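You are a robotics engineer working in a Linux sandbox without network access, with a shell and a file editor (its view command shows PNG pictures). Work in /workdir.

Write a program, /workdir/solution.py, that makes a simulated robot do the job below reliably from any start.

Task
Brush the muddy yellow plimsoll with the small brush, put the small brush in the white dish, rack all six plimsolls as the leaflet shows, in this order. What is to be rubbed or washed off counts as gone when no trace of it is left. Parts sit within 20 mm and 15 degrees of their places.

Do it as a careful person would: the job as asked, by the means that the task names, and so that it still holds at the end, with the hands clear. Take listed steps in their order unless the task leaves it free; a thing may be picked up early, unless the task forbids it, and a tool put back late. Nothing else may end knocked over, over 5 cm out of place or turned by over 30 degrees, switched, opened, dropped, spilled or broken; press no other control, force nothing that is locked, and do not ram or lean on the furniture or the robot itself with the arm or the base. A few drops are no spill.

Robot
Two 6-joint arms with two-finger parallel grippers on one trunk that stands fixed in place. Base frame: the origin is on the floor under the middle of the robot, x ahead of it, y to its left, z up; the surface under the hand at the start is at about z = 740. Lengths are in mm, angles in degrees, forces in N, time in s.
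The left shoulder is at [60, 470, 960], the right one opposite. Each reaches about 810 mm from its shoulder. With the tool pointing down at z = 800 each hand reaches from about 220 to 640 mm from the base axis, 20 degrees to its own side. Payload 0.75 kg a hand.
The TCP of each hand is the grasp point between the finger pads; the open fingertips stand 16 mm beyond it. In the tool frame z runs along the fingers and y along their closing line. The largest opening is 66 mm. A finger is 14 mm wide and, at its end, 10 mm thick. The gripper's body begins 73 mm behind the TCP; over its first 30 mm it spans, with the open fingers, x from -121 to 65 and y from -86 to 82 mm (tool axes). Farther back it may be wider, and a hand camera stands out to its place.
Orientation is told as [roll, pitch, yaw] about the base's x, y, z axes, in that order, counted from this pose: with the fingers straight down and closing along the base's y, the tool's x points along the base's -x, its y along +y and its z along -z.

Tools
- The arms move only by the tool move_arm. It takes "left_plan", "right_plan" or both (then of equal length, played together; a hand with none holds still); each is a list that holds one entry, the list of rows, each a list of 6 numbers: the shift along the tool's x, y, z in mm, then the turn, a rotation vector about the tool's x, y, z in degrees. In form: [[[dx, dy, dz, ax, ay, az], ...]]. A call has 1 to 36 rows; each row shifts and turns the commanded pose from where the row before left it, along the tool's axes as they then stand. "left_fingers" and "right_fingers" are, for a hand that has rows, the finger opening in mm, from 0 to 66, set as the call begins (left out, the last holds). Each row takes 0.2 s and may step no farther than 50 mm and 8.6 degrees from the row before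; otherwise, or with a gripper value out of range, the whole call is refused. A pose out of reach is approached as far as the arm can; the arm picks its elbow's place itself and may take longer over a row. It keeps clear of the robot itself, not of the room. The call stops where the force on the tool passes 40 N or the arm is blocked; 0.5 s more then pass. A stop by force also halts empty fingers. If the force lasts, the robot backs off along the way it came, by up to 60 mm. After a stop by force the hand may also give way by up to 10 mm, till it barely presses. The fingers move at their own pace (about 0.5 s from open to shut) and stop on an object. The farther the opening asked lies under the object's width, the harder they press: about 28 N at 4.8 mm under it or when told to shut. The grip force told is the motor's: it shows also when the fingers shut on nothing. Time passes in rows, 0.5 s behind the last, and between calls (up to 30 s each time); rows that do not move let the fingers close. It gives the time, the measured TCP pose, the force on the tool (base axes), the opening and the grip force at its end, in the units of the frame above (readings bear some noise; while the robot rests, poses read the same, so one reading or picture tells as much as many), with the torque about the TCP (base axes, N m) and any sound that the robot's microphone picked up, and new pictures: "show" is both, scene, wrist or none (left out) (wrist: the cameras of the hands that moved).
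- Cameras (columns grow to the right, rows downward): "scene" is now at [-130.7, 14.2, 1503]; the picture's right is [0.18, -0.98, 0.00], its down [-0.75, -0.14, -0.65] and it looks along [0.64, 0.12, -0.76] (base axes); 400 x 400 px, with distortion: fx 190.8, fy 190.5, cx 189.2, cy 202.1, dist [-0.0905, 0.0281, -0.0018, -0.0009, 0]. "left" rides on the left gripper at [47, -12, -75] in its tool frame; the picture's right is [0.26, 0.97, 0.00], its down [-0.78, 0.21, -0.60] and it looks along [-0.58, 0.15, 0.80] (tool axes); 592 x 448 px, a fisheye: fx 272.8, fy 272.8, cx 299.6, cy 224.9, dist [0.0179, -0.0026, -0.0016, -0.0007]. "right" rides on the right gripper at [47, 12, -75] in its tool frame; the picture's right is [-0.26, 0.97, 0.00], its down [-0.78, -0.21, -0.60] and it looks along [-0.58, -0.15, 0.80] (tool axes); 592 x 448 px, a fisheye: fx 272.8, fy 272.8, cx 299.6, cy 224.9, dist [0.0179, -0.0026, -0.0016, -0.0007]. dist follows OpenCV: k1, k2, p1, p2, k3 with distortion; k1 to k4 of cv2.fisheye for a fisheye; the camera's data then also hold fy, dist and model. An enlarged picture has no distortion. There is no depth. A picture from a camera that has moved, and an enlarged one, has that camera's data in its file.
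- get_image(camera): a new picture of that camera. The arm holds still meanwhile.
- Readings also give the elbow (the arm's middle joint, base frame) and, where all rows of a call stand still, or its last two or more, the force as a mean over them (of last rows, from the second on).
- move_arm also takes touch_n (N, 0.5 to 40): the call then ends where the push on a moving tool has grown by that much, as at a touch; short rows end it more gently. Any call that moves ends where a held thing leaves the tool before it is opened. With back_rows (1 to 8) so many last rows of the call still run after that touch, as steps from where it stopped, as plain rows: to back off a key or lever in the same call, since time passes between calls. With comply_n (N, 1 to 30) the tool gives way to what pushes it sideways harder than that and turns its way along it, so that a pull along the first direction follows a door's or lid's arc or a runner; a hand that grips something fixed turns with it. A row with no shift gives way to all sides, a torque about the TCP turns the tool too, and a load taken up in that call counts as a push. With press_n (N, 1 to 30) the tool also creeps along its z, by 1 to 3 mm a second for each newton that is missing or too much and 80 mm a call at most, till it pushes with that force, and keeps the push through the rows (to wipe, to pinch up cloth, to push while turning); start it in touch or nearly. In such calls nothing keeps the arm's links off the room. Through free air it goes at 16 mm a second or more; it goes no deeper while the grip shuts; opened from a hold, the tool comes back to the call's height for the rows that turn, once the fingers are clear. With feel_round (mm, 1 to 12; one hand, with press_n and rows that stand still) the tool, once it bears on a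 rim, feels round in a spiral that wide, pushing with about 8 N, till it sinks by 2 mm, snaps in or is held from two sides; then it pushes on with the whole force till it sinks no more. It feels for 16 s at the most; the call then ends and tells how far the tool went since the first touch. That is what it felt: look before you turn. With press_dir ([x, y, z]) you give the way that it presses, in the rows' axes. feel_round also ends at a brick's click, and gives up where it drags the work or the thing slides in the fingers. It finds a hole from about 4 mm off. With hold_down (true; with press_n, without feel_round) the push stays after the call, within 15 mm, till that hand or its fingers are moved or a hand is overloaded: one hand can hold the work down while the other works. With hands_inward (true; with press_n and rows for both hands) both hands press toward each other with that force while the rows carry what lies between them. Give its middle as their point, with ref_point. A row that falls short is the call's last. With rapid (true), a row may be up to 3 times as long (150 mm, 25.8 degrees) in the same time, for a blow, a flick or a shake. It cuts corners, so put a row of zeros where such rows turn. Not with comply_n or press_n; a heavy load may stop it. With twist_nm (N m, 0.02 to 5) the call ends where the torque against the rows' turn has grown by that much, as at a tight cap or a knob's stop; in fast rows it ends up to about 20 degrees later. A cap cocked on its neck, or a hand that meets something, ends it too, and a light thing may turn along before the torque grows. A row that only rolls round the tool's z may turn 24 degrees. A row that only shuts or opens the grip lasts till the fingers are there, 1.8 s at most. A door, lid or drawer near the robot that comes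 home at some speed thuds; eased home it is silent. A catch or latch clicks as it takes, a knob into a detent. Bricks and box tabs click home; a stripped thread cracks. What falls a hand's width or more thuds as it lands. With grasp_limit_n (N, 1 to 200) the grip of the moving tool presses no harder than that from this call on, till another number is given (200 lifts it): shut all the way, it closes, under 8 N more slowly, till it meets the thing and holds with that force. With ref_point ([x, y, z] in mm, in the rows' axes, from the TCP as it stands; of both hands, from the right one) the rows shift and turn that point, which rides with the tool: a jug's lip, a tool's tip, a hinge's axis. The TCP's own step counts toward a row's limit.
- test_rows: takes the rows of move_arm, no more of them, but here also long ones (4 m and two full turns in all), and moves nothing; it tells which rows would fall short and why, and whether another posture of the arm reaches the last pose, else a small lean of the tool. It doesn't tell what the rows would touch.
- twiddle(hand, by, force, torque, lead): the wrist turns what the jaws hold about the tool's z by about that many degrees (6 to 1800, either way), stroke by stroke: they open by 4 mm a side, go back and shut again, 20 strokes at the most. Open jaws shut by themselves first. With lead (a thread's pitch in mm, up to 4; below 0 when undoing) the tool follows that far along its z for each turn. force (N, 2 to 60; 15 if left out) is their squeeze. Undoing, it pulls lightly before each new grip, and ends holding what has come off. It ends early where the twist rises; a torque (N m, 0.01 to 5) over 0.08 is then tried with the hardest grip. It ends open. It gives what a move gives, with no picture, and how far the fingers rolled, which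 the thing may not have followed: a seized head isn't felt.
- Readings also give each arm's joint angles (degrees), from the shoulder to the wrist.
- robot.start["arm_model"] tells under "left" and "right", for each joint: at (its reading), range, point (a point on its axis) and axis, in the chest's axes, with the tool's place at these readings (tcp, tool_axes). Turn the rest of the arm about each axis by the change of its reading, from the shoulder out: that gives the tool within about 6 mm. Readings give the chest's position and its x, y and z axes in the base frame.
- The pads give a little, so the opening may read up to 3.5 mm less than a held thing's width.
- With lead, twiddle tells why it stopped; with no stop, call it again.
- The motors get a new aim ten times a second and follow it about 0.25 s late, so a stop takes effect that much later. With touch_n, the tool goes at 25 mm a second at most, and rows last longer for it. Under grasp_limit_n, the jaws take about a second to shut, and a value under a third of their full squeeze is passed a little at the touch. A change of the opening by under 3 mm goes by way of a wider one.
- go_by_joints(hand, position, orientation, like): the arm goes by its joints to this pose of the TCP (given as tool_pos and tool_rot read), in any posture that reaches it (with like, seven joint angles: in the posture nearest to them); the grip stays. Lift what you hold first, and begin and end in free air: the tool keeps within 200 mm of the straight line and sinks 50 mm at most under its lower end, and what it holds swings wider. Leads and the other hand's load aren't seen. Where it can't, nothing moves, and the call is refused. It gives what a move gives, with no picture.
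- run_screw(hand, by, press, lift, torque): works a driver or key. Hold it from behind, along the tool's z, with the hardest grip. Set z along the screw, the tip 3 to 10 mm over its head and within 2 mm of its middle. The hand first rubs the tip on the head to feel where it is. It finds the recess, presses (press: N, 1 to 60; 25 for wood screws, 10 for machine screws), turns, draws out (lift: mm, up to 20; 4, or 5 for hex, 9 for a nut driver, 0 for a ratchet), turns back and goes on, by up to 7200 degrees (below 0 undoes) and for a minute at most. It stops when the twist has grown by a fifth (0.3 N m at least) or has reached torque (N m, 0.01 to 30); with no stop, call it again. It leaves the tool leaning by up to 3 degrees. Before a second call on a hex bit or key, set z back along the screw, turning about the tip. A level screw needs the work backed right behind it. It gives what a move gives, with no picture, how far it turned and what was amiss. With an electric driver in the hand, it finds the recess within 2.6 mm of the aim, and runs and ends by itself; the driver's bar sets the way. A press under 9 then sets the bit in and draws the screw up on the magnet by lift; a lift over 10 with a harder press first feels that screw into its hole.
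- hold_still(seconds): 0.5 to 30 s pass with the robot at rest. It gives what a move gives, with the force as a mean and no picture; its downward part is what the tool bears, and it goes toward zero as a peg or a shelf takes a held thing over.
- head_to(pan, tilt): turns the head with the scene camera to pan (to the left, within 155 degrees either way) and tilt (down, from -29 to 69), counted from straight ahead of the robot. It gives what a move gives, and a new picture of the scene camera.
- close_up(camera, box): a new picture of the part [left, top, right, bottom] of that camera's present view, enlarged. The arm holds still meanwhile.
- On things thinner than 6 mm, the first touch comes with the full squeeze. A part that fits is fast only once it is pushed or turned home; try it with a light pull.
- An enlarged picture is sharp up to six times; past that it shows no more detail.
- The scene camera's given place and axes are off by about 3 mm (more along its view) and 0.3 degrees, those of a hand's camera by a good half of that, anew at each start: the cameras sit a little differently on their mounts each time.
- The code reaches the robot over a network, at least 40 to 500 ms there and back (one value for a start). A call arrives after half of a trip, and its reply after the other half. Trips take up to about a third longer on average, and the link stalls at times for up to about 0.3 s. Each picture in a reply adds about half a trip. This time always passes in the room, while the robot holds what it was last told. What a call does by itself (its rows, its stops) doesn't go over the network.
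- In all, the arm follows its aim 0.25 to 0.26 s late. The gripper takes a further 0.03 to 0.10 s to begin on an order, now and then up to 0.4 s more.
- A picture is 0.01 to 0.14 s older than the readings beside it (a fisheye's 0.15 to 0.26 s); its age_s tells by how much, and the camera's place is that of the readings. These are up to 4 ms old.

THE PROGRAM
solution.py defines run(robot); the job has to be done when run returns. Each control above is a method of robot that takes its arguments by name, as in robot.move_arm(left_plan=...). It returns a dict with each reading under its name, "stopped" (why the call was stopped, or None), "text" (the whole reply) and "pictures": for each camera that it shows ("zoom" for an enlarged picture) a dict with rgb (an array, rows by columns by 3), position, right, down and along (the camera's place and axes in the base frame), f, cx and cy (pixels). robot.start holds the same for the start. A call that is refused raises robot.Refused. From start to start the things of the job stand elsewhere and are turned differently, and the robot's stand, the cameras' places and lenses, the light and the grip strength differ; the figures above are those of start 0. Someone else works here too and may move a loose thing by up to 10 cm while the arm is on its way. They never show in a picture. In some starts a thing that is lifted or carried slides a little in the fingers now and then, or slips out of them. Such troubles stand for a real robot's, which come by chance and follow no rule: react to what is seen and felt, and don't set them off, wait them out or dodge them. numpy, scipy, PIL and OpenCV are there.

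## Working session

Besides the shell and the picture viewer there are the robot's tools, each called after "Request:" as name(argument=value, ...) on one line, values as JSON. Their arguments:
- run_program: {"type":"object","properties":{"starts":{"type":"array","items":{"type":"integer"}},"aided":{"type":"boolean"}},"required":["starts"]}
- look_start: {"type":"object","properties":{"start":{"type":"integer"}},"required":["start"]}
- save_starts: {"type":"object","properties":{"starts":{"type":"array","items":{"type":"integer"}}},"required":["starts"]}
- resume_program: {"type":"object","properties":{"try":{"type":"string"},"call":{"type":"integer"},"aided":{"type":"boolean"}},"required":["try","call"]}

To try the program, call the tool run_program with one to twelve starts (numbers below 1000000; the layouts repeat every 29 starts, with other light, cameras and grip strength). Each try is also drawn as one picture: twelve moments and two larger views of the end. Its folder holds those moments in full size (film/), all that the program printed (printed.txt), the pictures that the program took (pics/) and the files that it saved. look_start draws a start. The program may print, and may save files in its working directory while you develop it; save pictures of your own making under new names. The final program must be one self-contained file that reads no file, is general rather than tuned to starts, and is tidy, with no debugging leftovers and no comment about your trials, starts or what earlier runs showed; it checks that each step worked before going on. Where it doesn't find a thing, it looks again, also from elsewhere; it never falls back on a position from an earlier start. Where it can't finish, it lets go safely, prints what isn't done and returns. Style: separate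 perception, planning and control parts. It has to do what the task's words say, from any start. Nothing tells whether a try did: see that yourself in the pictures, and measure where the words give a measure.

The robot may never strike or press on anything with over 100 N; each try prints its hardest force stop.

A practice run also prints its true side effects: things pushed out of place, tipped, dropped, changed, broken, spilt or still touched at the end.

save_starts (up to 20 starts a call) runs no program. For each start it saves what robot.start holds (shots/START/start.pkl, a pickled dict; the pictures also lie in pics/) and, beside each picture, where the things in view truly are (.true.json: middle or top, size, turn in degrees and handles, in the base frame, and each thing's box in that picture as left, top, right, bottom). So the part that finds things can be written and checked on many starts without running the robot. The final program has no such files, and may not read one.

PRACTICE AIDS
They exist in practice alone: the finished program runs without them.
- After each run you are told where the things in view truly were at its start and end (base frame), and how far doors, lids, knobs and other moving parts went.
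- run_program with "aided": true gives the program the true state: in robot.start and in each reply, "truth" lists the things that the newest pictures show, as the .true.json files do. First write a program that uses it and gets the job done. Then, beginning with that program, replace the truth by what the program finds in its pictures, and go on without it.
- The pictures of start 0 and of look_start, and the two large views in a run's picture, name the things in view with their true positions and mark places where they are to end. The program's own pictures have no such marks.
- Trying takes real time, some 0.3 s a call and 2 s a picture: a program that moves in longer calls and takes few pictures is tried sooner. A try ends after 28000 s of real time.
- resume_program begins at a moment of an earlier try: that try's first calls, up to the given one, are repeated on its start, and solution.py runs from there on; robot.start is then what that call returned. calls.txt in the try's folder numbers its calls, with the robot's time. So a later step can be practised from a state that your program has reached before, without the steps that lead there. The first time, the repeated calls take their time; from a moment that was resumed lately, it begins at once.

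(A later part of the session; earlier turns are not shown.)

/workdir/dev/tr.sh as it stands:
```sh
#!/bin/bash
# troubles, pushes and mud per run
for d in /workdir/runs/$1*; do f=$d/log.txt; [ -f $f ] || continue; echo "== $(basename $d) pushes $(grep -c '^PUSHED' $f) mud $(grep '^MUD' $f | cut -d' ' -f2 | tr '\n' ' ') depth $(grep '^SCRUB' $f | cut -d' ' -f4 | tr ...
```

```bash
cd /workdir && cat dev/debug.py; for d in runs/03[89]* runs/040*; do f=$d/log.txt; n=$(grep -c '^PUSHED' $f); if [ $n -gt 0 ]; then echo "== $d"; grep -E "^PUSH " $f | head -30 | cut -c1-150; fi; done
```

```text
# ---- development only
import pickle, time, builtins
_logfile = []
def print(*a):
    if not _logfile: _logfile.append(open('log.txt', 'w'))
    builtins.print(*a, file=_logfile[0], flush=True)
    if str(a[0]).startswith(('The job', 'Not done')): builtins.print(*a)
def overlay(world, view, scale=2, names=None):
    im = cv2.resize(view.rgb, None, fx=scale, fy=scale)
    m = cv2.resize(view.covered, None, fx=scale, fy=scale) > 0.5
    im[m] = im[m] * 0.7 + np.array([0, 0, 60])
    for name in names or world.things:
        local = world.seen_from(view, [name], world.values)[0]
        for tint, p, o, a in world.things[name].shape.edges(inverse(local)[:3, 3]):
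            q = carry(local, p)
            for uv in view.pixels(q[unit(q)[:, 2] > 0.2]):
                cv2.circle(im, tuple(np.clip(np.round((uv + .5) * scale - .5), -999, 9999).astype(int)), 1, (0, 255, 0), -1)
    return im

np.set_printoptions(precision=1, suppress=True, linewidth=200)
class Spy:
    """Wraps the robot: logs calls."""
    def __init__(self, robot):
        self.robot, self.start, self.Refused, self.log, self.truth = robot, robot.start, robot.Refused, [], {}
    def __getattr__(self, name):
        def call(**k):
            r = getattr(self.robot, name)(**k)
            self.n = len(self.log) + 1
            self.log.append((name, k, r))
            for t in r.get('truth', []) or []:
                if 'centre' in t: self.truth[t['name'].replace('muddy', 'left')] = t
            if name == 'move_arm':
                h = 'left' if 'left_plan' in k else 'right'
                print(f"  #{self.n} t{r['t']:.0f} {h} rows {len(k[h+'_plan'][0])} pos {r[h+'_tool_pos']} F {r[h+'_ft_force']} w {r[h+'_gripper_width']} g {r[h+'_grasp_force']}", r['stopped'] or '', *[l for l in r['text'].splitlines() if 'sound' in l or 'reach' in l])
            return r
        return call
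def dump(world, view, tag):
    state = dict(values=world.values, spread=world.spread, slots=world.slots, things={n: (t.anchor, t.hand) for n, t in world.things.items()},
                 lies={n: TIPPED[n].index(t.shape) for n, t in world.things.items() if isinstance(t.shape, Tipped)},
                 stances={h: s.__dict__ for h, s in world.stances.items()})
    if view is not None:
        state['view'] = {k: v for k, v in view.__dict__.items() if k not in ('tints', 'rgb', 'covered', 'stances')}
        state['view_stances'] = {h: s.__dict__ for h, s in view.stances.items()}
        state['rgb'] = cv2.imencode('.jpg', view.rgb, [cv2.IMWRITE_JPEG_QUALITY, 97])[1]
        state['covered'] = cv2.imencode('.png', view.covered.astype(np.uint8))[1]
    pickle.dump(state, open(tag + '.pkl', 'wb'))
_obs = World.observe
_count = [0]
def _observe(self, view, *a, **k):
    fit = _obs(self, view, *a, **k)
    _count[0] += 1
    print(f"  obs {_count[0]} {view.camera}", ' '.join(f"{''.join(w[0] for w in n.split()) if ' ' in n else n}:{a}/{b}" for n, (a, b) in fit.counts.items() if b > 10),
          *[f"grip {step_between(t.anchor, self.grip(n))}" for n, t in self.things.items() if t.hand])
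    cv2.imwrite(f'obs{_count[0]:03d}.jpg', overlay(self, view, 1)[:, :, ::-1])
    dump(self, view, f'obs{_count[0]:03d}')
    return fit
World.observe = _observe
_follow = Motion.follow
def _fo(self, hand, path, *a, **k):
    _follow(self, hand, path, *a, **k)
    s = self.world.stances[hand]; arm = self.arms[hand]
    with np.printoptions(precision=2):
        print('     miss', (tool_at(hand, s.joints) - tool_at(hand, path[-1]))[:3, 3].round(1), 'q', s.joints.round(), 'run', arm.run.round(1), 'lag', arm.aimed - s.joints)
Motion.follow = _fo
LAGS = []
_learn = Arm.learn
def _le(self, stance):
    LAGS.append((self.hand, stance.joints, self.run.copy(), self.aimed - stance.joints, self.opening)); pickle.dump(LAGS, open('lags.pkl', 'wb'))
    _learn(self, stance)
Arm.learn = _le
def rectify(world, view, name, scale=8):
    """The toe of a shoe seen from straight above."""
    shape = world.things[name].shape
    P = shape.surface(8, 14, 200, 200)[0].reshape(-1, 3)
    from scipy.interpolate import griddata
    xs, ys = np.meshgrid(np.arange(20, 78, 1 / scale), np.arange(29, -29, -1 / scale))
    z = griddata(P[::7, :2], P[::7, 2], (xs, ys), fill_value=12)
    return sample(view.rgb, view.pixels(carry(world.seen_from(view, [name], world.values)[0], np.stack([xs, ys, z], -1))))

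def short(n): return ''.join(w[0] for w in n.split()) if ' ' in n else n
def desc(p): return f"({p[0,3]:.0f},{p[1,3]:.0f},{p[2,3]-740:.0f} y{yaw_of(p):.0f} t{tilt_of(p):.0f})"
def wrap(cls, name, before=None, after=None):
    orig = getattr(cls, name)
    def f(self, *a, **k):
        t0 = time.process_time()
        if before: before(self, *a, **k)
        r = orig(self, *a, **k)
        if after: after(self, r, time.process_time() - t0, *a, **k)
        return r
    setattr(cls, name, f)
wrap(Planner, 'next_leg', after=lambda s, l, t, n, g: print(f"LEG {short(n)} from {desc(s.world.pose(n))} {l.hand} cost {l.cost:.1f} final {l.final} to {desc(l.place.where(s.world))} grasp x {l.grasp[0,3]:.0f} axis {l.grasp[:3,2]} [{t:.0f}s]" if l.hand else "LEG none"))
def _pl(s, p, t):
    w = s.planner.world
    print("PUSH", p and f"{p.hand} {'PINCH' if p.pinch else 'open'} {p.opening} {p.start.where(w)[:3,3]} -> {p.end.where(w)[:3,3]} axis {p.start.where(w)[:3,2].round(2)} from {desc(w.pose(s.name))} expect {desc(p.outcome.where(w))} prospect {p.prospect:.0f} [{t:.0f}s]")
wrap(PushPlanner, 'plan', after=_pl)
wrap(Handling, 'push', after=lambda s, r, t, n, p: print("PUSHED to", n in s.world.things and desc(s.world.pose(n))))
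wrap(Handling, 'place', after=lambda s, r, t, h, n, p: print("PLACED", short(n), step_between(p.where(s.world), s.world.pose(n))))
wrap(Job, 'take_stock', after=lambda s, r, t: print("STOCK", *[short(n) + desc(s.world.pose(n)) for n in s.world.things]))
_toes = []
def _mud(s, r, t, v, n):
    print(f"MUD {r:.2f} {short(n)} {v.camera} at {desc(s.pose(n))}")
    _toes.append(rectify(s, v, n)); cv2.imwrite('toe.png', np.hstack(_toes)[:, :, ::-1])
wrap(World, 'mud', after=_mud)
def _srch(s, r, t, v, n, *a):
    _count[1] += 1
    print(f"  search {_count[1]} {v.camera} {short(n)}", desc(s.pose(n)) if r else 'none', f'[{t:.1f}s]')
    if not r: dump(s, v, f'srch{_count[1]:03d}')
_count.append(0)
wrap(World, 'search', after=_srch)
wrap(World, 'search_near', after=lambda s, r, t, v, n, l: print(f"NEAR obs{_count[0]} {short(n)} least {l:.2f} {r} {desc(s.pose(n))} [{t:.1f}s]"))
_run = run
def run(robot):
    t0 = time.process_time()
    _run(Spy(robot))
    print('CPU', time.process_time() - t0)
wrap(Planner, 'brushing_stop', after=lambda s, r, t, n: print("STOP", r and desc(r.where(s.world)), f'[{t:.0f}s]'))
wrap(Handling, 'scrub', before=lambda s, h, p, d: print(f"SCRUB {h} depth {d} bearing {yaw_of(p.pose):.0f} contact {p.contact} hold {inverse(s.world.grip('brush'))[0,3]:.0f}"))
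wrap(Planner, 'handover', after=lambda s, r, t, n: print(f"HANDOVER {short(n)} lie {s.world.things[n].shape.lie[2,1:3]} from {desc(s.world.pose(n))} {r[0].hand} cost {r[0].cost:.1f} at {desc(r[0].place.where(s.world))} first x {r[0].grasp[0,3]:.0f} axis {r[0].grasp[:3,2]} second x {r[1][0,3]:.0f} axis {r[1][:3,2]} [{t:.0f}s]" if r else f"HANDOVER none [{t:.0f}s]"))
def _tia(s, r, t, vs, n, shape, pose, spread):
    pose, fit = r
    if fit.share(n) > .55: print('  search cand', getattr(shape, 'lie', np.eye(4))[2, 1:3].round(1), f'{s.likeness(vs, shape, pose[None])[0]:.2f}', desc(pose), fit.counts[n], f'{fit.share(n):.2f}', s.vacant(n, shape, pose, 9), 'free' if spread is World.FALLEN else 'level')
wrap(World, 'try_in_all', after=_tia)
def _sf0(s, vs, n):
    _count[1] += 1
    for k, v in enumerate(vs): dump(s, v, f'fall{_count[1]:03d}_{k}')
def _sf(s, r, t, vs, n):
    print(f"FALLEN {_count[1]} {short(n)}", (desc(s.pose(n)), getattr(s.things[n].shape, 'lie', np.eye(4))[2, 1:3]) if n in s.things else 'none', f'[{t:.1f}s]')
    cv2.imwrite(f'fall{_count[1]:03d}.jpg', np.hstack([overlay(s, v, 1) for v in vs])[:, :, ::-1])
wrap(World, 'search_fallen', before=_sf0, after=_sf)
== runs/038_start87
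PUSH right open 52 [ 484.6 -111.2  769.2] -> [ 497.3 -141.7  769.1] axis [ 0.   0.3 -1. ] from (514,-100,-0 y-168 t0) expect (525,-121,-0 y-153 t0) pr
== runs/038_start90
PUSH left open 16 [464.   97.9 771.5] -> [464.6  22.9 771.3] axis [ 0.  -0.3 -1. ] from (479,60,-0 y-166 t0) expect (481,-10,-0 y-172 t0) prospect 98 
PUSH left open 52 [416.2  91.5 769.9] -> [416.9  22.5 769.7] axis [ 0.3 -0.2 -0.9] from (479,60,-0 y-166 t0) expect (493,26,-0 y-130 t0) prospect 70 [
PUSH left open 16 [464.7  60.  772.8] -> [465.1  18.  772.6] axis [ 0.  -0.3 -1. ] from (491,27,-0 y48 t0) expect (507,9,-0 y52 t0) prospect 40 [3s]
PUSH right PINCH 52.6 [477.8 -37.4 764.7] -> [452.6 -80.5 764.7] axis [ 0.3  0.7 -0.7] from (504,7,-0 y60 t0) expect (479,-36,-0 y60 t0) prospect 4 [4
== runs/038_start91
PUSH right open 0 [521.  -80.1 770.9] -> [ 507.5 -113.4  770.8] axis [ 0.   0.3 -1. ] from (482,-99,0 y155 t0) expect (469,-121,-1 y138 t0) prospect 1
PUSH right open 16 [ 350.3 -117.2  772.9] -> [350.  -75.2 772.9] axis [ 0.3 -0.3 -0.9] from (333,-61,0 y0 t0) expect (329,-25,-2 y8 t0) prospect 0 [6s
== runs/038_start93
PUSH right open 52 [471.5 -53.7 769.9] -> [514.1 -96.  770. ] axis [ 0.2  0.3 -0.9] from (540,-35,-0 y170 t0) expect (576,-41,0 y-170 t0) prospect 26 
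PUSH right open 16 [491.5 -15.6 777. ] -> [538.4 -62.1 777.2] axis [ 0.2  0.5 -0.8] from (569,-37,-0 y-2 t0) expect (594,-66,0 y33 t0) prospect 14 [4s
PUSH right PINCH 52.6 [566.6 -63.8 765.1] -> [517.1 -71.2 764.8] axis [ 0.5  0.1 -0.9] from (614,-57,0 y8 t0) expect (565,-64,0 y8 t0) prospect 10 [4s
PUSH right open 52 [443.6 -54.  770.1] -> [443.7 -93.  770.1] axis [ 0.3  0.3 -0.9] from (488,-43,-0 y8 t1) expect (493,-63,0 y32 t0) prospect 3 [4s]
== runs/038_start94
PUSH right open 0 [438.6 -85.3 774.4] -> [ 513.7 -115.6  774.5] axis [ 0.2  0.3 -0.9] from (510,-106,0 y-10 t0) expect (581,-122,-0 y3 t0) prospect 9 
== runs/038_start95
PUSH None
PUSH right open 52 [ 508.6 -108.   770.7] -> [ 508.7 -135.   770.7] axis [ 0. -0. -1.] from (551,-138,-0 y9 t0) expect (552,-161,-0 y11 t0) prospect 9
PUSH right PINCH 52.6 [ 495.6 -146.8  764.9] -> [ 446.2 -154.3  764.8] axis [ 0.7 -0.  -0.7] from (551,-138,-0 y9 t0) expect (502,-146,-0 y9 t0) prosp
== runs/039_start100
PUSH right open 52 [ 511.4 -113.6  769.2] -> [ 511.3 -149.6  769.2] axis [ 0.   0.3 -1. ] from (511,-109,0 y165 t0) expect (508,-140,-1 y166 t0) prosp
== runs/039_start103
PUSH right open 16 [500.3 -71.3 776. ] -> [ 519.  -115.5  775.9] axis [ 0.2  0.5 -0.8] from (562,-90,-0 y-170 t0) expect (576,-114,-1 y-140 t0) prospe
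== runs/039_start104
PUSH right open 52 [ 570.5 -105.7  772.2] -> [ 570.9 -141.7  772.2] axis [ 0.2  0.3 -0.9] from (598,-94,-0 y-166 t0) expect (603,-117,0 y-148 t0) pros
== runs/039_start105
PUSH right open 0 [539.2 -83.2 773.2] -> [ 505.2 -117.1  773.1] axis [ 0.2  0.3 -0.9] from (486,-100,0 y163 t0) expect (467,-124,-1 y139 t0) prospect 
== runs/039_start106
PUSH right open 0 [ 591.  -114.5  773.9] -> [ 573.9 -156.1  773.7] axis [ 0.   0.5 -0.9] from (569,-150,-0 y-13 t0) expect (555,-189,-0 y-9 t0) prospe
PUSH left open 52 [390.2 162.7 772.3] -> [375.5 126.6 772.1] axis [ 0.3  0.  -1. ] from (331,139,1 y-149 t0) expect (311,114,-1 y-157 t0) prospect 0 [
== runs/039_start107
PUSH right open 0 [530.5 -68.6 775.8] -> [599.9 -97.2 776. ] axis [ 0.2  0.5 -0.8] from (598,-93,-0 y176 t0) expect (620,-122,0 y-154 t0) prospect 5 [
== runs/039_start97
PUSH right open 52 [562.2 -95.2 769.1] -> [ 544.  -139.6  768.9] axis [ 0.3  0.  -1. ] from (606,-129,0 y156 t0) expect (599,-163,-1 y-177 t0) prospec
== runs/039_start98
PUSH right open 52 [ 583.9 -151.   769.7] -> [ 567.  -192.7  769.5] axis [ 0.   0.3 -1. ] from (572,-146,-0 y-11 t0) expect (559,-183,-0 y-11 t0) pros
== runs/040_start111
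PUSH right open 0 [576.2 -87.4 773.1] -> [ 520.7 -110.2  773. ] axis [ 0.2  0.3 -0.9] from (542,-111,-0 y165 t0) expect (530,-138,-1 y172 t0) prospect
== runs/040_start112
PUSH right open 52 [ 568.9 -171.2  774.2] -> [ 487.9 -171.   774. ] axis [ 0.5 -0.  -0.9] from (496,-137,-0 y-15 t0) expect (466,-157,0 y-33 t0) prosp
== runs/040_start113
PUSH left open 16 [321.  215.5 774.3] -> [320.6 266.5 774.3] axis [ 0.3  0.  -1. ] from (353,258,0 y177 t1) expect (357,300,0 y167 t0) prospect 1 [4s]
PUSH left open 16 [436.7 256.3 776.5] -> [408.9 267.6 776.5] axis [ 0.2  0.3 -0.9] from (355,284,0 y156 t0) expect (333,292,-0 y153 t0) prospect 0 [4s
== runs/040_start114
PUSH right PINCH 52.6 [ 454.7 -122.6  765. ] -> [ 420.5 -130.   765. ] axis [ 0.5  0.1 -0.9] from (502,-112,0 y-168 t0) expect (467,-120,0 y-168 t0) p
== runs/040_start115
PUSH right open 52 [ 513.5 -106.1  769.2] -> [ 499.8 -139.4  769.2] axis [-0.   0.3 -1. ] from (517,-100,-0 y-179 t0) expect (515,-130,-1 y-173 t0) pr
PUSH left open 52 [249.2  52.6 784.6] -> [263.9  88.8 784.8] axis [-0.5 -0.  -0.9] from (312,92,1 y174 t1) expect (322,123,-2 y168 t0) prospect 0 [2s]
== runs/040_start136
PUSH right open 0 [526.9 -78.2 776. ] -> [ 598.9 -108.1  776.1] axis [ 0.2  0.5 -0.8] from (594,-103,-0 y176 t0) expect (619,-132,0 y-154 t0) prospect
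== runs/040_start92
PUSH right open 52 [456.3 -77.8 772.7] -> [ 456.5 -104.8  772.7] axis [ 0.   0.3 -1. ] from (485,-111,0 y-7 t0) expect (485,-135,-0 y-9 t0) prospect 0
PUSH left open 52 [569.2 285.1 772.9] -> [569.5 231.1 773. ] axis [ 0.   0.3 -1. ] from (489,249,-0 y172 t0) expect (477,223,-1 y151 t0) prospect 171 
PUSH left open 52 [569.2 261.1 772.9] -> [569.4 228.1 773. ] axis [ 0.   0.3 -1. ] from (486,236,0 y149 t0) expect (479,228,-1 y142 t0) prospect 165 [
PUSH left open 52 [569.2 255.1 772.9] -> [569.4 228.1 772.9] axis [ 0.   0.3 -1. ] from (486,235,0 y146 t0) expect (480,228,-1 y141 t0) prospect 165 [
PUSH left open 52 [569.3 247.1 770.9] -> [569.5 193.1 770.9] axis [ 0. -0. -1.] from (485,234,0 y145 t0) expect (473,223,-1 y132 t0) prospect 158 [3s]
PUSH left open 0 [425.2 302.4 772.3] -> [420.6 291.3 772.3] axis [ 0.2  0.3 -0.9] from (483,226,0 y128 t0) expect (483,222,-1 y131 t0) prospect 168 [4
PUSH left open 16 [513.5 274.8 772.4] -> [513.6 247.8 772.4] axis [ 0.   0.3 -1. ] from (482,226,0 y129 t0) expect (473,216,-1 y130 t0) prospect 120 [
PUSH left open 16 [513.5 280.8 772.4] -> [513.6 247.8 772.4] axis [ 0.   0.3 -1. ] from (483,227,-0 y129 t0) expect (473,216,-1 y130 t0) prospect 120 
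PUSH left open 16 [513.5 274.8 772.4] -> [513.7 247.8 772.4] axis [ 0.   0.3 -1. ] from (482,227,-0 y129 t0) expect (473,217,-1 y130 t0) prospect 120 
PUSH left open 16 [513.6 274.9 772.4] -> [513.7 247.9 772.4] axis [ 0.   0.3 -1. ] from (482,226,-0 y129 t0) expect (474,217,-1 y130 t0) prospect 120 
PUSH left open 16 [513.6 274.9 772.4] -> [513.8 247.9 772.4] axis [ 0.   0.3 -1. ] from (482,226,-0 y129 t0) expect (473,217,-1 y130 t0) prospect 120 
PUSH left open 16 [513.7 274.9 772.4] -> [513.8 247.9 772.4] axis [ 0.   0.3 -1. ] from (482,226,-0 y129 t0) expect (473,216,-1 y130 t0) prospect 120 
PUSH left open 16 [513.7 274.9 772.4] -> [513.8 247.9 772.4] axis [ 0.   0.3 -1. ] from (481,226,-0 y129 t0) expect (474,217,-1 y130 t0) prospect 120 
PUSH left open 16 [513.7 274.9 772.4] -> [513.8 247.9 772.4] axis [ 0.   0.3 -1. ] from (481,226,-0 y129 t0) expect (474,217,-1 y130 t0) prospect 120 
PUSH left open 0 [427.6 302.5 772.1] -> [423.1 291.4 772.1] axis [ 0.3  0.3 -0.9] from (481,225,-0 y129 t0) expect (481,222,-1 y131 t0) prospect 130 [
PUSH left open 52 [401.7 296.4 770.1] -> [397.1 285.3 770.1] axis [ 0.3  0.3 -0.9] from (481,225,0 y129 t0) expect (481,222,-1 y131 t0) prospect 129 [
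PUSH left open 0 [429.6 302.6 772.1] -> [425.1 291.5 772. ] axis [ 0.3  0.3 -0.9] from (482,225,0 y128 t0) expect (482,221,-1 y130 t0) prospect 130 [4
PUSH left open 16 [419.7 294.5 772.9] -> [415.1 283.4 772.8] axis [ 0.3  0.  -1. ] from (481,225,0 y129 t0) expect (481,222,-1 y131 t0) prospect 130 [
PUSH left open 16 [421.6 298.5 772.9] -> [417.1 287.4 772.8] axis [ 0.3  0.  -1. ] from (482,224,0 y128 t0) expect (483,220,-1 y131 t0) prospect 131 [
PUSH left open 16 [513.7 272.9 772.3] -> [513.9 245.9 772.3] axis [ 0.   0.3 -1. ] from (482,225,0 y128 t0) expect (473,215,-1 y129 t0) prospect 120 [
PUSH left open 0 [429.6 302.5 772. ] -> [425.1 291.4 772. ] axis [ 0.3  0.3 -0.9] from (481,226,-0 y129 t0) expect (481,221,-1 y132 t0) prospect 129 [
PUSH left open 16 [419.7 292.5 772.8] -> [415.1 281.4 772.7] axis [ 0.3  0.  -1. ] from (481,225,0 y129 t0) expect (481,221,-1 y132 t0) prospect 130 [
PUSH left open 0 [429.6 300.5 771.9] -> [425.1 289.4 771.9] axis [ 0.3  0.3 -0.9] from (481,224,0 y128 t0) expect (481,219,-1 y132 t0) prospect 129 [3
PUSH left open 0 [429.6 300.5 771.9] -> [426.2 292.2 771.9] axis [ 0.3  0.3 -0.9] from (481,225,0 y129 t0) expect (481,221,-1 y131 t0) prospect 129 [3
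PUSH left open 0 [427.7 292.5 771.9] -> [423.1 281.4 771.9] axis [ 0.3  0.3 -0.9] from (481,225,0 y129 t0) expect (481,221,-1 y132 t0) prospect 130 [3
PUSH left open 16 [431.6 308.5 774.9] -> [427.  297.4 774.9] axis [ 0.3  0.3 -0.9] from (482,225,0 y128 t0) expect (483,220,-1 y131 t0) prospect 131 [
PUSH left open 0 [427.6 302.5 771.9] -> [423.1 291.4 771.9] axis [ 0.3  0.3 -0.9] from (482,224,0 y127 t0) expect (482,220,-1 y130 t0) prospect 130 [3
PUSH left open 0 [427.6 300.5 771.9] -> [417.1 289.9 771.8] axis [ 0.3  0.3 -0.9] from (481,225,0 y128 t0) expect (481,221,-1 y131 t0) prospect 130 [3
PUSH left open 52 [403.7 296.4 767.9] -> [398.  282.5 767.9] axis [ 0.3  0.  -1. ] from (481,225,0 y128 t0) expect (481,221,-1 y131 t0) prospect 129 [
PUSH left open 16 [419.6 292.4 772.8] -> [415.1 281.3 772.8] axis [ 0.3  0.  -1. ] from (482,224,0 y128 t0) expect (483,220,-1 y131 t0) prospect 131 [
```

```bash
cd /workdir && grep -E "^(MUD|SCRUB|STOP|LEG|trouble)" runs/040_start113/log.txt | cut -c1-140 | head -70; python3 -c "
import cv2, numpy as np
im=cv2.imread('runs/040_start113/toe.png'); n=im.shape[1]//464
t=[cv2.resize(im[:,k*464:(k+1)*464],(232,232),interpolation=cv2.INTER_AREA) for k in range(n)]
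while len(t)%7: t.append(t[0]*0)
cv2.imwrite('dev/m.png',np.vstack([np.hstack(t[k:k+7]) for k in range(0,len(t),7)]))
"
```

```text
MUD 3.19 lyp scene at (353,134,0 y169 t0)
MUD 0.11 ryp scene at (353,259,0 y176 t0)
STOP (325,125,0 y-112 t0) [5s]
LEG lyp from (353,134,0 y169 t0) left cost 0.3 final True to (325,125,0 y-112 t0) grasp x -25 axis [ 0.  0. -1.] [0s]
LEG brush from (529,-125,0 y-38 t0) right cost 0.3 final True to (306,77,30 y-22 t11) grasp x 0 axis [-0.  0. -1.] [0s]
MUD 3.00 lyp right at (326,125,0 y-113 t0)
SCRUB right depth 3.5 bearing 90 contact 0.0 hold -0
MUD 2.68 lyp right at (326,125,0 y-113 t1)
SCRUB right depth 3.5 bearing 90 contact 0.0 hold 0
MUD 2.62 lyp right at (326,125,0 y-113 t1)
SCRUB right depth 5.0 bearing 90 contact 0.0 hold -0
MUD 2.29 lyp right at (327,127,0 y-113 t0)
SCRUB right depth 5.0 bearing 90 contact 0.0 hold 0
MUD 2.29 lyp right at (327,128,0 y-114 t0)
SCRUB right depth 6.5 bearing 90 contact 0.0 hold -0
MUD 2.27 lyp right at (328,129,0 y-114 t0)
SCRUB right depth 8.0 bearing 90 contact 0.0 hold 0
MUD 2.28 lyp right at (329,131,0 y-114 t0)
SCRUB right depth 9.5 bearing 90 contact 0.0 hold 0
MUD 2.32 lyp right at (331,134,0 y-115 t0)
SCRUB right depth 11.0 bearing 90 contact 0.0 hold 1
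MUD 2.41 lyp right at (333,137,0 y-115 t0)
SCRUB right depth 11 bearing 90 contact 0.0 hold 1
MUD 2.28 lyp right at (334,139,0 y-115 t0)
SCRUB right depth 11 bearing 90 contact 0.0 hold 0
MUD 1.89 lyp right at (336,141,0 y-115 t0)
SCRUB right depth 11 bearing 90 contact 0.0 hold -0
MUD 1.86 lyp right at (337,143,0 y-115 t0)
SCRUB right depth 11 bearing 90 contact 0.0 hold -0
MUD 1.53 lyp right at (338,145,0 y-115 t0)
SCRUB right depth 11 bearing 90 contact 0.0 hold 0
MUD 1.29 lyp right at (340,147,0 y-115 t0)
SCRUB right depth 11 bearing 90 contact 0.0 hold -0
MUD 1.32 lyp right at (341,150,0 y-116 t0)
SCRUB right depth 11 bearing 90 contact 0.0 hold 0
MUD 1.33 lyp right at (343,154,0 y-117 t0)
SCRUB right depth 11 bearing 90 contact 0.0 hold 0
MUD 0.25 lyp right at (344,156,0 y-118 t0)
SCRUB right depth 11 bearing 90 contact 0.0 hold -0
MUD 0.25 lyp right at (346,161,0 y-119 t0)
LEG brush from (261,-9,100 y-28 t12) right cost 0.0 final True to (471,-251,4 y9 t0) grasp x -0 axis [ 0.1  0.  -1. ] [0s]
LEG rrp from (376,371,-0 y-174 t0) left cost 0.5 final True to (532,335,64 y0 t0) grasp x -25 axis [ 0.  0. -1.] [0s]
LEG lrp from (345,-147,-0 y2 t0) right cost 6.0 final False to (350,-125,0 y-45 t0) grasp x -25 axis [ 0.  0. -1.] [3s]
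LEG lrp from (347,-123,0 y-45 t0) left cost 2.5 final True to (532,408,63 y0 t0) grasp x -38 axis [ 0.3  0.  -0.9] [0s]
LEG ryp from (339,290,0 y153 t0) left cost 1.2 final True to (533,170,63 y0 t0) grasp x -25 axis [-0.  0. -1.] [0s]
LEG lyp from (345,161,1 y-119 t0) left cost 0.5 final True to (533,243,63 y0 t0) grasp x -25 axis [-0.2  0.  -1. ] [0s]
LEG lbp from (342,-12,-0 y162 t0) right cost 3.6 final False to (300,0,0 y-90 t0) grasp x -25 axis [ 0.  0. -1.] [2s]
LEG lbp from (299,1,-0 y-90 t0) left cost 0.5 final True to (534,78,63 y0 t0) grasp x -38 axis [ 0.2  0.  -1. ] [0s]
LEG rbp from (405,534,-0 y-6 t1) left cost 6.4 final False to (350,-25,-0 y-45 t0) grasp x -25 axis [ 0.  0. -1.] [4s]
LEG rbp from (351,-23,0 y-44 t0) right cost 3.3 final True to (535,5,63 y0 t0) grasp x -25 axis [ 0.5  0.  -0.9] [0s]
```

View /workdir/dev/m.png

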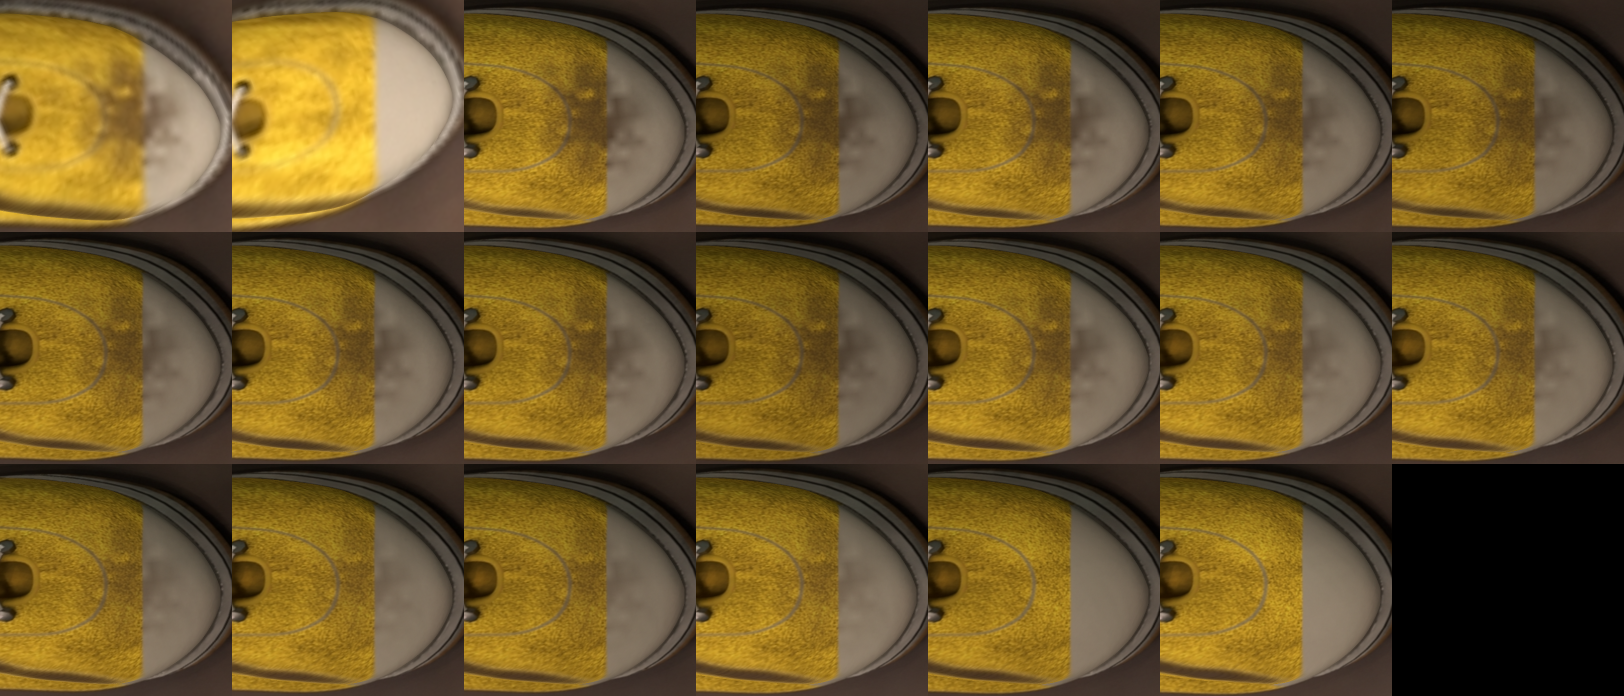

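```bash
cd /workdir && for r in 038 039 040; do dev/tr.sh $r | grep '^==' | cut -c1-220; done; sed -n 1,140p src/p2_shapes.py
```

```text
== 038_start87 pushes 1 mud 2.92 0.11 3.12 2.23 1.86 1.22 0.20 0.20  depth 3.5 3.5 3.5 3.5 3.5 
== 038_start88 pushes 0 mud 2.78 0.13 2.74 1.71 0.85 0.35  depth 3.5 3.5 3.5 
== 038_start89 pushes 0 mud 2.86 0.09 3.10 2.31 1.23 1.22 0.40 0.40  depth 3.5 3.5 3.5 5.0 5.0 
== 038_start90 pushes 3 mud 3.00 2.13 3.08 1.75 0.28 0.28  depth 3.5 3.5 3.5 
== 038_start91 pushes 2 mud 2.85 0.11 3.16 2.04 0.20 0.25  depth 3.5 2.5 2.5 
== 038_start93 pushes 4 mud 2.99 0.10 3.03 2.65 1.94 1.28 0.26 0.28  depth 3.5 3.5 3.5 3.5 3.5 
== 038_start94 pushes 1 mud 3.14 0.11 2.77 3.26 1.52 0.48 0.25  depth 3.5 5.0 5.0 5.0 
== 038_start95 pushes 1 mud 2.76 0.15 2.94 2.29 1.24 0.24 0.18  depth 3.5 3.5 3.5 3.5 
== 039_start100 pushes 1 mud 2.95 0.14 2.72 1.64 1.17 1.16 0.40 0.43  depth 3.5 3.5 3.5 5.0 5.0 
== 039_start102 pushes 0 mud 2.89 0.20 2.81 2.93 1.82 0.28 0.27  depth 3.5 5.0 5.0 5.0 
== 039_start103 pushes 1 mud 3.07 0.17 3.14 2.71 1.69 0.15 0.17  depth 3.5 3.5 3.5 3.5 
== 039_start104 pushes 1 mud 3.14 0.18 3.10 2.24 1.57 0.17 0.20  depth 3.5 3.5 3.5 3.5 
== 039_start105 pushes 1 mud 2.94 0.11 3.01 2.38 1.69 1.20 0.50 0.56  depth 3.5 3.5 3.5 3.5 3.5 
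== 039_start106 pushes 2 mud 3.26 3.21 2.12 1.72 1.41 1.38 0.38 0.52  depth 3.5 3.5 3.5 3.5 5.0 5.0 
== 039_start107 pushes 1 mud 3.00 0.11 3.29 3.26 2.21 0.21 0.22  depth 3.5 5.0 5.0 5.0 
== 039_start108 pushes 0 mud 3.02 0.11 2.96 1.65 0.47 0.41  depth 3.5 3.5 3.5 
== 039_start96 pushes 0 mud 2.89 0.12 2.94 1.56 0.25 0.26  depth 3.5 3.5 3.5 
== 039_start97 pushes 1 mud 2.96 0.17 2.87 1.79 0.95 0.32  depth 3.5 3.5 3.5 
== 039_start98 pushes 1 mud 2.93 0.17 3.05 1.91 1.62 0.15 0.15  depth 3.5 3.5 5.0 5.0 
== 039_start99 pushes 0 mud 2.87 0.11 2.82 2.93 2.43 2.17 1.89 0.19 0.45  depth 3.5 5.0 5.0 6.5 8.0 8.0 
== 040_start109 pushes 0 mud 3.04 0.14 3.04 1.78 1.41 1.11 0.50 0.54  depth 3.5 3.5 3.5 3.5 3.5 
== 040_start110 pushes 0 mud 2.87 0.12 2.97 1.77 0.28 0.33  depth 3.5 2.5 2.5 
== 040_start111 pushes 1 mud 2.95 0.12 3.03 1.65 0.16 0.16  depth 3.5 3.5 3.5 
== 040_start112 pushes 1 mud 3.04 0.27 2.91 1.93 1.61 1.31 0.29 0.20  depth 3.5 3.5 3.5 3.5 3.5 
== 040_start113 pushes 2 mud 3.19 0.11 3.00 2.68 2.62 2.29 2.29 2.27 2.28 2.32 2.41 2.28 1.89 1.86 1.53 1.29 1.32 1.33 0.25 0.25  depth 3.5 3.5 5.0 5.0 6.5 8.0 9.5 11.0 11 11 11 11 11 11 11 11 11 
== 040_start114 pushes 1 mud 3.19 0.11 3.14 2.35 1.41 0.17 0.14  depth 3.5 3.5 3.5 3.5 
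== 040_start115 pushes 2 mud 2.98 0.09 2.98 1.25 0.28 0.38  depth 3.5 3.5 3.5 
== 040_start130 pushes 0 mud 2.90 0.11 2.97 1.81 0.39 0.39  depth 3.5 3.5 3.5 
== 040_start136 pushes 1 mud 3.07 0.10 3.08 2.31 1.34 1.34 0.22 0.18  depth 3.5 3.5 3.5 5.0 5.0 
== 040_start92 pushes 114 mud 2.87 0.12 2.89 1.74 1.72 0.13 0.15  depth 3.5 3.5 5.0 5.0 
# =============================================================================
# Geometry: the things
#
# Each shape has its origin on the surface that it stands on, and gives
#   solids   convex parts, for clearance and for what hides what
#   marks    (tint, weight, points): the tints expected on it and around it
#   edges()  (tint, points, outward, along): where a tint ends, seen from an eye
# What is carried also gives its skin, its width between the fingers, and
#   holds    (cost, pose): where the TCP may take it, from straight above
#   pinches  (cost, tool pose): holds on just an end of it, enough to drag it
# =============================================================================

def skyline(points, normals, eye, axes=(0, 1)):
    """The places where a gridded surface turns away from the eye."""
    facing = (normals * unit(eye - points)).sum(-1)
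    both, found = np.concatenate([points, normals], -1), []
    for axis in axes:
        f, b = np.moveaxis(facing, axis, 0), np.moveaxis(both, axis, 0)
        turns = f[:-1] * f[1:] < 0
        part = (f[:-1][turns] / (f[:-1][turns] - f[1:][turns]))[:, None]
        found.append(b[:-1][turns] * (1 - part) + b[1:][turns] * part)
    found = np.vstack(found)
    return found[:, :3], found[:, 3:], np.cross(found[:, 3:], eye - found[:, :3])


def oval(half_x, half_y, z, count=20):
    ring = compass(count)
    return np.c_[np.sign(ring) * np.abs(ring) ** 0.6 * (half_x, half_y), np.full(count, z)]


class Plimsoll:
    """Toe towards +x; side is 1 for a left shoe and -1 for a right one."""

    # x, inner y, outer y, top of the sole, top of the upper, lean, and two fullness exponents
    SECTIONS = np.array([
        [-73.6, -1.7, 4.2, 15.4, 42.7, -0.5, 0.51, 0.81],
        [-71.6, -9.3, 11.0, 15.4, 45.4, -0.3, 0.47, 0.83],
        [-66.0, -15.4, 16.7, 15.0, 45.1, 0.0, 0.41, 0.84],
        [-56.0, -19.0, 20.2, 14.0, 42.9, -0.1, 0.41, 0.81],
        [-42.0, -18.6, 20.8, 13.2, 41.2, -0.7, 0.45, 0.74],
        [-26.0, -16.4, 21.1, 12.8, 45.8, -2.0, 0.56, 0.74],
        [-12.0, -15.4, 21.8, 12.8, 43.3, -1.5, 0.61, 0.69],
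        [2.0, -18.3, 24.0, 13.0, 34.6, -0.4, 0.67, 0.55],
        [18.0, -23.2, 25.8, 12.6, 33.7, -0.6, 0.72, 0.60],
        [34.0, -25.4, 24.8, 12.2, 32.3, -0.2, 0.77, 0.69],
        [46.0, -26.1, 22.9, 12.3, 30.1, -0.2, 0.80, 0.74],
        [55.6, -24.7, 18.7, 12.4, 26.4, 0.1, 0.82, 0.75],
        [64.0, -20.5, 13.0, 12.6, 23.5, 0.0, 0.85, 0.75],
        [71.0, -14.0, 6.0, 13.0, 19.5, 0.0, 0.85, 0.75],
        [75.0, -6.0, -2.0, 13.0, 14.5, 0.0, 0.85, 0.75]])
    CANVAS_END, TOE_MIDDLE, TOE_TIP = 11, np.array([52.0, 0, 28]), np.array([67.0, 0, 22])
    yaws = np.arange(-180, 180, 10)
    width, pinches = 39.0, ()

    def __init__(self, colour, side):
        self.colour, self.side = colour, side
        self.canvas, self.normals, lengthwise, across = self.surface(0, self.CANVAS_END, 34, 25)
        self.hems = [(np.s_[:, 0], -across, lengthwise), (np.s_[:, -1], across, lengthwise),
                     (np.s_[-1, :], lengthwise, across)]
        whole = self.surface(0, len(self.SECTIONS) - 1, len(self.SECTIONS), 7)[0]
        self.solids = [Solid(np.vstack([part.reshape(-1, 3), part[:, [0, -1]].reshape(-1, 3) * (1, 1, 0)]))
                       for part in (whole[[0, 2, 3, 5, 6]], whole[[6, 8, 10, 12, 14]])]
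        self.uppers = [Solid(whole[rows].reshape(-1, 3)) for rows in ([0, 2, 3, 5, 6], [6, 7], [7, 8, 10, 11])]
        self.sole = Solid(np.vstack([whole[:, [0, -1]].reshape(-1, 3) * (0.97, 0.85, z) for z in (0, 0.8)]))
        self.skin = np.vstack([solid.skin(14) for solid in self.solids])
        self.toe = self.surface(8, 14, 30, 41)[0].reshape(-1, 3)
        self.holds = [(cost, shift(x, side * y, 24))
                      for cost, x, y in ((0, -25, 2.3), (0.2, -38, 1.4), (0.6, -50, 0.8))]
        self.anchor = colour, np.array([25.0, 0, 30])
        self.marks = [(colour, 1.0, self.canvas[2::3, 4:21:4].reshape(-1, 3)),
                      ("white", 0.3, grid((61, 67), np.array([-12, -4, 4]) * side, [22])),
                      (colour, -0.8, oval(90, 42, 25))]

    def surface(self, first, last, rows, columns):
        """Points, normals and both tangents of the upper between two of its sections."""
        loft = PchipInterpolator(np.arange(len(self.SECTIONS)), self.SECTIONS)
        x, inner, outer, sole, top, lean, a, b = loft(np.linspace(first, last, rows)).T[..., None]
        even = np.linspace(0, np.pi, columns)
        angle = even / 2 + np.pi * (1 - np.cos(even)) / 4
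        c, rise = np.cos(angle), np.abs(np.sin(angle)) ** b
        y = (inner + outer) / 2 + (outer - inner) / 2 * np.sign(c) * np.abs(c) ** a + lean * rise
        points = np.stack([x + 0 * y, self.side * y, sole + (top - sole) * rise], -1)
        lengthwise, across = np.gradient(points, axis=(0, 1))
        return points, unit(np.cross(across, lengthwise)) * self.side, lengthwise, across

    def edges(self, eye):
        points, outward, along = skyline(self.canvas, self.normals, eye)
        past = eye + 5 * (points + 2 * unit(outward) - eye)
        inner = np.any([part.hides(eye, past) for part in self.uppers], axis=0)
        parts = [(points[~inner], outward[~inner], along[~inner])]
        facing = (self.normals * unit(eye - self.canvas)).sum(-1)
        for hem, outward, along in self.hems:
            parts.append([a[hem][facing[hem] > 0.1] for a in (self.canvas, outward, along)])
        points, outward, along = (np.vstack(a) for a in zip(*parts))
        laces = (abs(points[:, Y]) < 11) & (points[:, Z] > 30) & (abs(points[:, X] + 20) < 42)
        shown = ~(laces | self.sole.hides(eye, points))
        return [(self.colour, points[shown], outward[shown], along[shown])]

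    def tipped(self, up):
        """The shoe with its side towards up * y uppermost; it is held between its sole and its vamp."""
        outer = up == self.side
        flank = self.canvas[2::3, ::1 if outer else -1]
        marks = [(self.colour, 1.0, flank[:, 1:7:2].reshape(-1, 3)), ("white", 0.4, flank[:, 0] * (1, 1, 0.6))]
        holds = [(cost, (x, up * 9, 17)) for cost, x in ((0, 16), (0.2, 26), (0.5, 6))]
        return Tipped(self, up * (100 if outer else 110), marks, holds, 34.0)


def toe_shift(before, after):
    """How far a shoe's toe has moved between two of its poses."""
    return np.linalg.norm(carry(after, Plimsoll.TOE_MIDDLE) - carry(before, Plimsoll.TOE_MIDDLE))


class Slab:
    """A block of one tint with rounded corners and edges: the brush's back, the dish's rim."""

    yaws = np.arange(-180, 180, 10)

    def __init__(self, tint, half_x, half_y, corner, low, high, fillet, spacing=4.0):
        self.tint = tint
        centres = np.array([(1, 1), (-1, 1), (-1, -1), (1, -1), (1, 1)]) * (half_x - corner, half_y - corner)
        ring = []
        for k, (a, b) in enumerate(zip(centres, centres[1:])):
            ring += [(*a, 90 * k + angle) for angle in (0, 30, 60, 90)]
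            parts = np.linspace(0, 1, int(np.linalg.norm(b - a) / spacing))[1:-1]
            ring += [(*(a + (b - a) * part), 90 * k + 90) for part in parts]
        x, y, bearing = np.array(ring).T[..., None]
        bearing, rise = np.radians(bearing), np.radians([-90, -60, -30, -1, 1, 30, 60, 90])
        self.normals = np.stack(np.broadcast_arrays(
            np.cos(bearing) * np.cos(rise), np.sin(bearing) * np.cos(rise), np.sin(rise)), -1)
        self.points = fillet * self.normals + np.stack(np.broadcast_arrays(
            x + (corner - fillet) * np.cos(bearing), y + (corner - fillet) * np.sin(bearing),
            np.where(rise > 0, high - fillet, low + fillet)), -1)
        outline = [(a * (half_x - cut), b * (half_y - 0.6 * corner + cut))
                   for a, b, cut in grid((1, -1), (1, -1), (0, 0.6 * corner))]
        self.solids = [prism(outline, (0, high))]
        self.anchor = tint, np.array([half_x - 5, 0, high])
        rim, outward = self.points[::3, 4], self.normals[::3, 4]
        self.marks = [(tint, 1.0, rim - 5 * outward), (tint, -0.9, rim + 14 * outward)]

    def edges(self, eye):
```

```bash
cd /workdir && awk '/^SCRUB/{n++} n==5||n==9' runs/040_start113/log.txt | cut -c1-200 | head -60; echo; awk '/^SCRUB/{n++} n==1' runs/040_start111/log.txt | cut -c1-200 | head -30
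```

```text
SCRUB right depth 6.5 bearing 90 contact 0.0 hold -0
  #98 t262 right rows 9 pos [302.1, 64.8, 839.2] F [-5.6, -12.9, -1.2] w 34.7 g 32.3 
     miss [-1.3  0.5  0.5] q [ 65.  47.  59.   1.  62. -87.] run [  0.1  28.3 -42.4  -1.1  13.9   0.7] lag [ 0.15 -0.47 -0.91 -0.31  0.26  0.22]
  #99 t263 right rows 1 pos [302.1, 64.9, 839.3] F [-5.6, -12.4, 0.4] w 34.7 g 33.1 
  obs 39 right rack:64/65 rrp:33/44 lyp:28/29 ryp:48/52 lbp:29/29 rbp:24/24 brush:54/54 grip [-0.1  0.2 -4.9 -0.5  1.2  1.1]
  #100 t266 right rows 7 pos [305.1, 63.2, 809.9] F [-0.2, -0.6, 2.8] w 34.7 g 33.1 
     miss [ 1.3 -1.2 -0.7] q [ 65.  49.  61.   1.  59. -87.] run [-0.3  2.5  1.   0.6 -3.3 -0.2] lag [-0.12 -0.48 -0.12  0.29 -0.02 -0.28]
  #101 t268 right rows 8 pos [305.5, 65.2, 796.0] F [1.2, 2.3, 8.5] w 34.7 g 33.2 
     miss [1.7 0.8 3.9] q [ 65.  51.  61.   1.  57. -87.] run [ 0.2  1.8  0.1 -0.  -1.8  0.2] lag [ 0.24 -0.15 -0.22  0.29 -0.02  0.26]
  #102 t274 right rows 27 pos [308.5, 65.1, 796.1] F [-0.6, -0.6, 8.9] w 34.7 g 33.4 
     miss [4.7 0.7 4. ] q [ 65.  51.  60.   2.  57. -88.] run [-1.7  0.  -0.   0.4 -0.1 -1.9] lag [ 0.19 -0.48  0.69 -0.01 -0.29  0.08]
  #103 t277 right rows 10 pos [305.0, 64.0, 837.4] F [0.9, 1.7, -6.7] w 34.7 g 32.9 
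     miss [ 1.3 -0.4 -1.2] q [ 65.  48.  59.   1.  63. -87.] run [ 0.4 -3.7 -1.4 -0.3  5.6  0.4] lag [ 0.16 -2.72 -0.46  0.09 -0.09 -0.07]
  #104 t280 right rows 9 pos [246.8, -56.5, 877.9] F [5.3, 8.5, -3.2] w 34.7 g 32.8 
     miss [ 2.6 -0.3  2.8] q [ 65.  19. 101.   1.  49. -86.] run [  0.7 -28.1  42.1  -0.4 -14.    1.1] lag [ 0.51 -1.96  0.32 -0.41 -0.47  0.73]
  #105 t281 right rows 1 pos [246.8, -56.5, 878.0] F [4.8, 9.1, -2.7] w 34.7 g 32.6 
  obs 40 right rack:75/77 rrp:38/58 lyp:73/102 ryp:50/59 lbp:16/20 rbp:41/41 brush:54/54 grip [-0.3  0.2 -5.1 -0.5  1.4  0.8]
NEAR obs40 lyp least 0.85 False (328,129,0 y-114 t0) [0.7s]
  obs 41 right lyp:61/72 brush:10/11 grip [-0.4  0.2 -5.3 -0.4  1.9  0.8]
MUD 2.27 lyp right at (328,129,0 y-114 t0)
SCRUB right depth 11 bearing 90 contact 0.0 hold 1
  #137 t368 right rows 9 pos [304.4, 73.5, 840.1] F [-6.9, -13.8, 0.5] w 34.7 g 33.3 
     miss [-4.4 -0.1  1.7] q [ 66.  49.  55.   1.  65. -87.] run [  0.   29.4 -45.2  -0.3  15.7  -1.7] lag [ 0.19 -0.21 -1.47 -0.17  0.27  0.21]
  #138 t369 right rows 1 pos [304.5, 73.6, 840.1] F [-6.5, -13.1, -0.2] w 34.7 g 33.0 
  obs 51 right rack:66/66 rrp:33/44 lyp:24/35 ryp:43/48 lbp:41/41 rbp:23/23 brush:53/54 grip [ 0.1  0.  -5.  -0.8  1.1  1.1]
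  #139 t372 right rows 7 pos [312.2, 71.2, 807.4] F [1.1, 2.2, 2.6] w 34.7 g 33.2 
     miss [ 3.7 -2.6 -3.4] q [ 65.  52.  56.   1.  61. -86.] run [-0.4  2.5  1.   0.4 -3.7  0.6] lag [ 0.25 -0.6   0.01 -0.15 -0.05  0.53]
  #140 t373 right rows 5 pos [312.4, 73.6, 812.4] F [-5.3, -10.8, 0.3] w 34.7 g 33.2 
     miss [ 3.9 -0.2  1.6] q [ 65.  52.  55.   1.  62. -86.] run [ 0.5 -0.1 -0.4 -0.4  0.5 -0.2] lag [ 0.46 -0.95 -0.14 -0.16 -0.51  0.18]
  #141 t376 right rows 11 pos [312.4, 75.2, 795.8] F [-0.1, 0.6, 12.9] w 34.7 g 32.9 
     miss [3.9 1.4 8. ] q [ 65.  53.  56.   1.  59. -86.] run [ 0.3  1.7  1.7  0.  -3.5  0.3] lag [ 0.34  0.    0.68  0.07 -0.62  0.74]
  #142 t383 right rows 30 pos [312.3, 75.9, 795.8] F [1.6, 2.2, 9.9] w 34.7 g 33.2 
     miss [3.8 2.1 8. ] q [ 65.  53.  56.   1.  58. -86.] run [-1.6 -0.1  0.2  0.4 -0.1 -1.8] lag [-0.06  0.18  0.26  0.3   0.6  -0.08]
  #143 t386 right rows 11 pos [311.0, 74.5, 839.8] F [1.3, 2.6, -5.9] w 34.7 g 32.6 
     miss [2.6 0.7 1. ] q [ 65.  50.  54.   1.  65. -86.] run [ 0.2 -3.4 -2.1  0.1  6.6 -0.2] lag [ 0.42 -2.83 -0.57 -0.02  0.11  0.22]
  #144 t389 right rows 9 pos [251.2, -46.7, 876.6] F [4.5, 10.1, -3.3] w 34.7 g 32.8 
     miss [ 1.  -0.9  1.5] q [ 65.  21.  98.   1.  49. -86.] run [  0.7 -28.9  44.6  -0.3 -15.7   0.9] lag [ 0.41 -2.03  0.06 -0.58 -0.28  0.96]
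  #145 t390 right rows 1 pos [251.2, -46.8, 876.7] F [4.7, 10.8, -1.6] w 34.7 g 32.5 
  obs 52 right rack:87/89 rrp:36/54 lyp:66/102 ryp:46/52 lbp:13/18 rbp:38/38 brush:55/55 grip [-0.4  0.1 -7.2 -0.8  1.5  0.7]
NEAR obs52 lyp least 0.78 False (334,139,0 y-115 t0) [0.7s]
  obs 53 right lyp:61/72 brush:11/11 grip [-0.5  0.1 -7.4 -0.8  2.1  0.7]
MUD 2.28 lyp right at (334,139,0 y-115 t0)

SCRUB right depth 3.5 bearing -90 contact -12.0 hold -16
  #51 t185 right rows 9 pos [315.7, 101.4, 835.6] F [-5.3, -10.1, 1.7] w 34.7 g 32.9 
     miss [-0.  -0.3 -1.2] q [ 65.  46.  66.   2.  42. -23.] run [-12.9   7.7  -4.9   8.4  -9.  -18.3] lag [-0.28 -0.58 -0.81  0.12 -0.29 -0.05]
  #52 t186 right rows 1 pos [315.8, 101.6, 835.7] F [-4.8, -9.5, 0.8] w 34.7 g 32.6 
  obs 23 right rack:34/60 rrp:12/20 lyp:61/65 lbp:13/14 rbp:45/56 brush:48/50 grip [ 0.4 -1.  -2.7  0.9  4.1 -0.2]
  #53 t189 right rows 7 pos [316.3, 99.7, 809.4] F [1.4, 1.7, 2.8] w 34.7 g 32.9 
     miss [ 1.  -1.3  0.6] q [ 65.  48.  67.   2.  38. -22.] run [ 0.2  2.3  1.2 -0.5 -3.4  0.5] lag [ 0.18 -0.35 -0.18 -0.19 -0.31  0.2 ]
  #54 t192 right rows 8 pos [314.6, 101.0, 796.2] F [-2.5, -6.7, 6.3] w 34.7 g 32.5 
     miss [-1.   0.1  2.9] q [ 66.  50.  67.   2.  37. -22.] run [ 0.1  1.7 -0.  -0.1 -1.8  0.4] lag [ 0.11 -0.06 -0.35 -0.24 -0.48  0.08]
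  #55 t200 right rows 34 pos [315.5, 101.4, 796.5] F [-5.4, -12.4, 5.0] w 34.7 g 33.0 
     miss [-0.1  0.5  3.2] q [ 66.  50.  67.   2.  37. -22.] run [ 0.7  2.8 -5.6 -0.5  2.8  1. ] lag [-0.05 -0.09 -0.91  0.2  -0.01 -0.29]
  #56 t202 right rows 9 pos [314.0, 100.7, 836.5] F [1.0, 1.0, -5.9] w 34.7 g 33.3 
     miss [-0.7 -0.4 -0.4] q [ 66.  46.  66.   2.  41. -22.] run [-0.1 -3.8 -1.2  0.5  5.2 -0.4] lag [-0.15 -2.3  -1.09  0.44  0.19 -0.51]
  #57 t205 right rows 6 pos [353.3, 80.1, 877.1] F [0.0, 2.8, -5.3] w 34.7 g 33.5 
     miss [ 0.1 -1.  -1. ] q [ 61.  42.  64.   5.  47. -28.] run [-4.8 -3.3 -2.1  3.2  5.4 -6.6] lag [-0.22 -2.29 -1.24  0.02  0.22 -0.21]
  #58 t206 right rows 1 pos [353.5, 80.2, 877.7] F [-0.1, 3.2, -5.0] w 34.7 g 33.0 
  obs 24 right rack:68/77 lyp:72/72 lbp:26/26 brush:50/50 grip [ 0.6 -1.3 -3.6  0.6  4.1 -0. ]
  obs 25 right lyp:44/44 grip [ 1.  -1.4 -3.7  0.7  4.7  0.1]
MUD 1.65 lyp right at (357,106,0 y179 t0)
```

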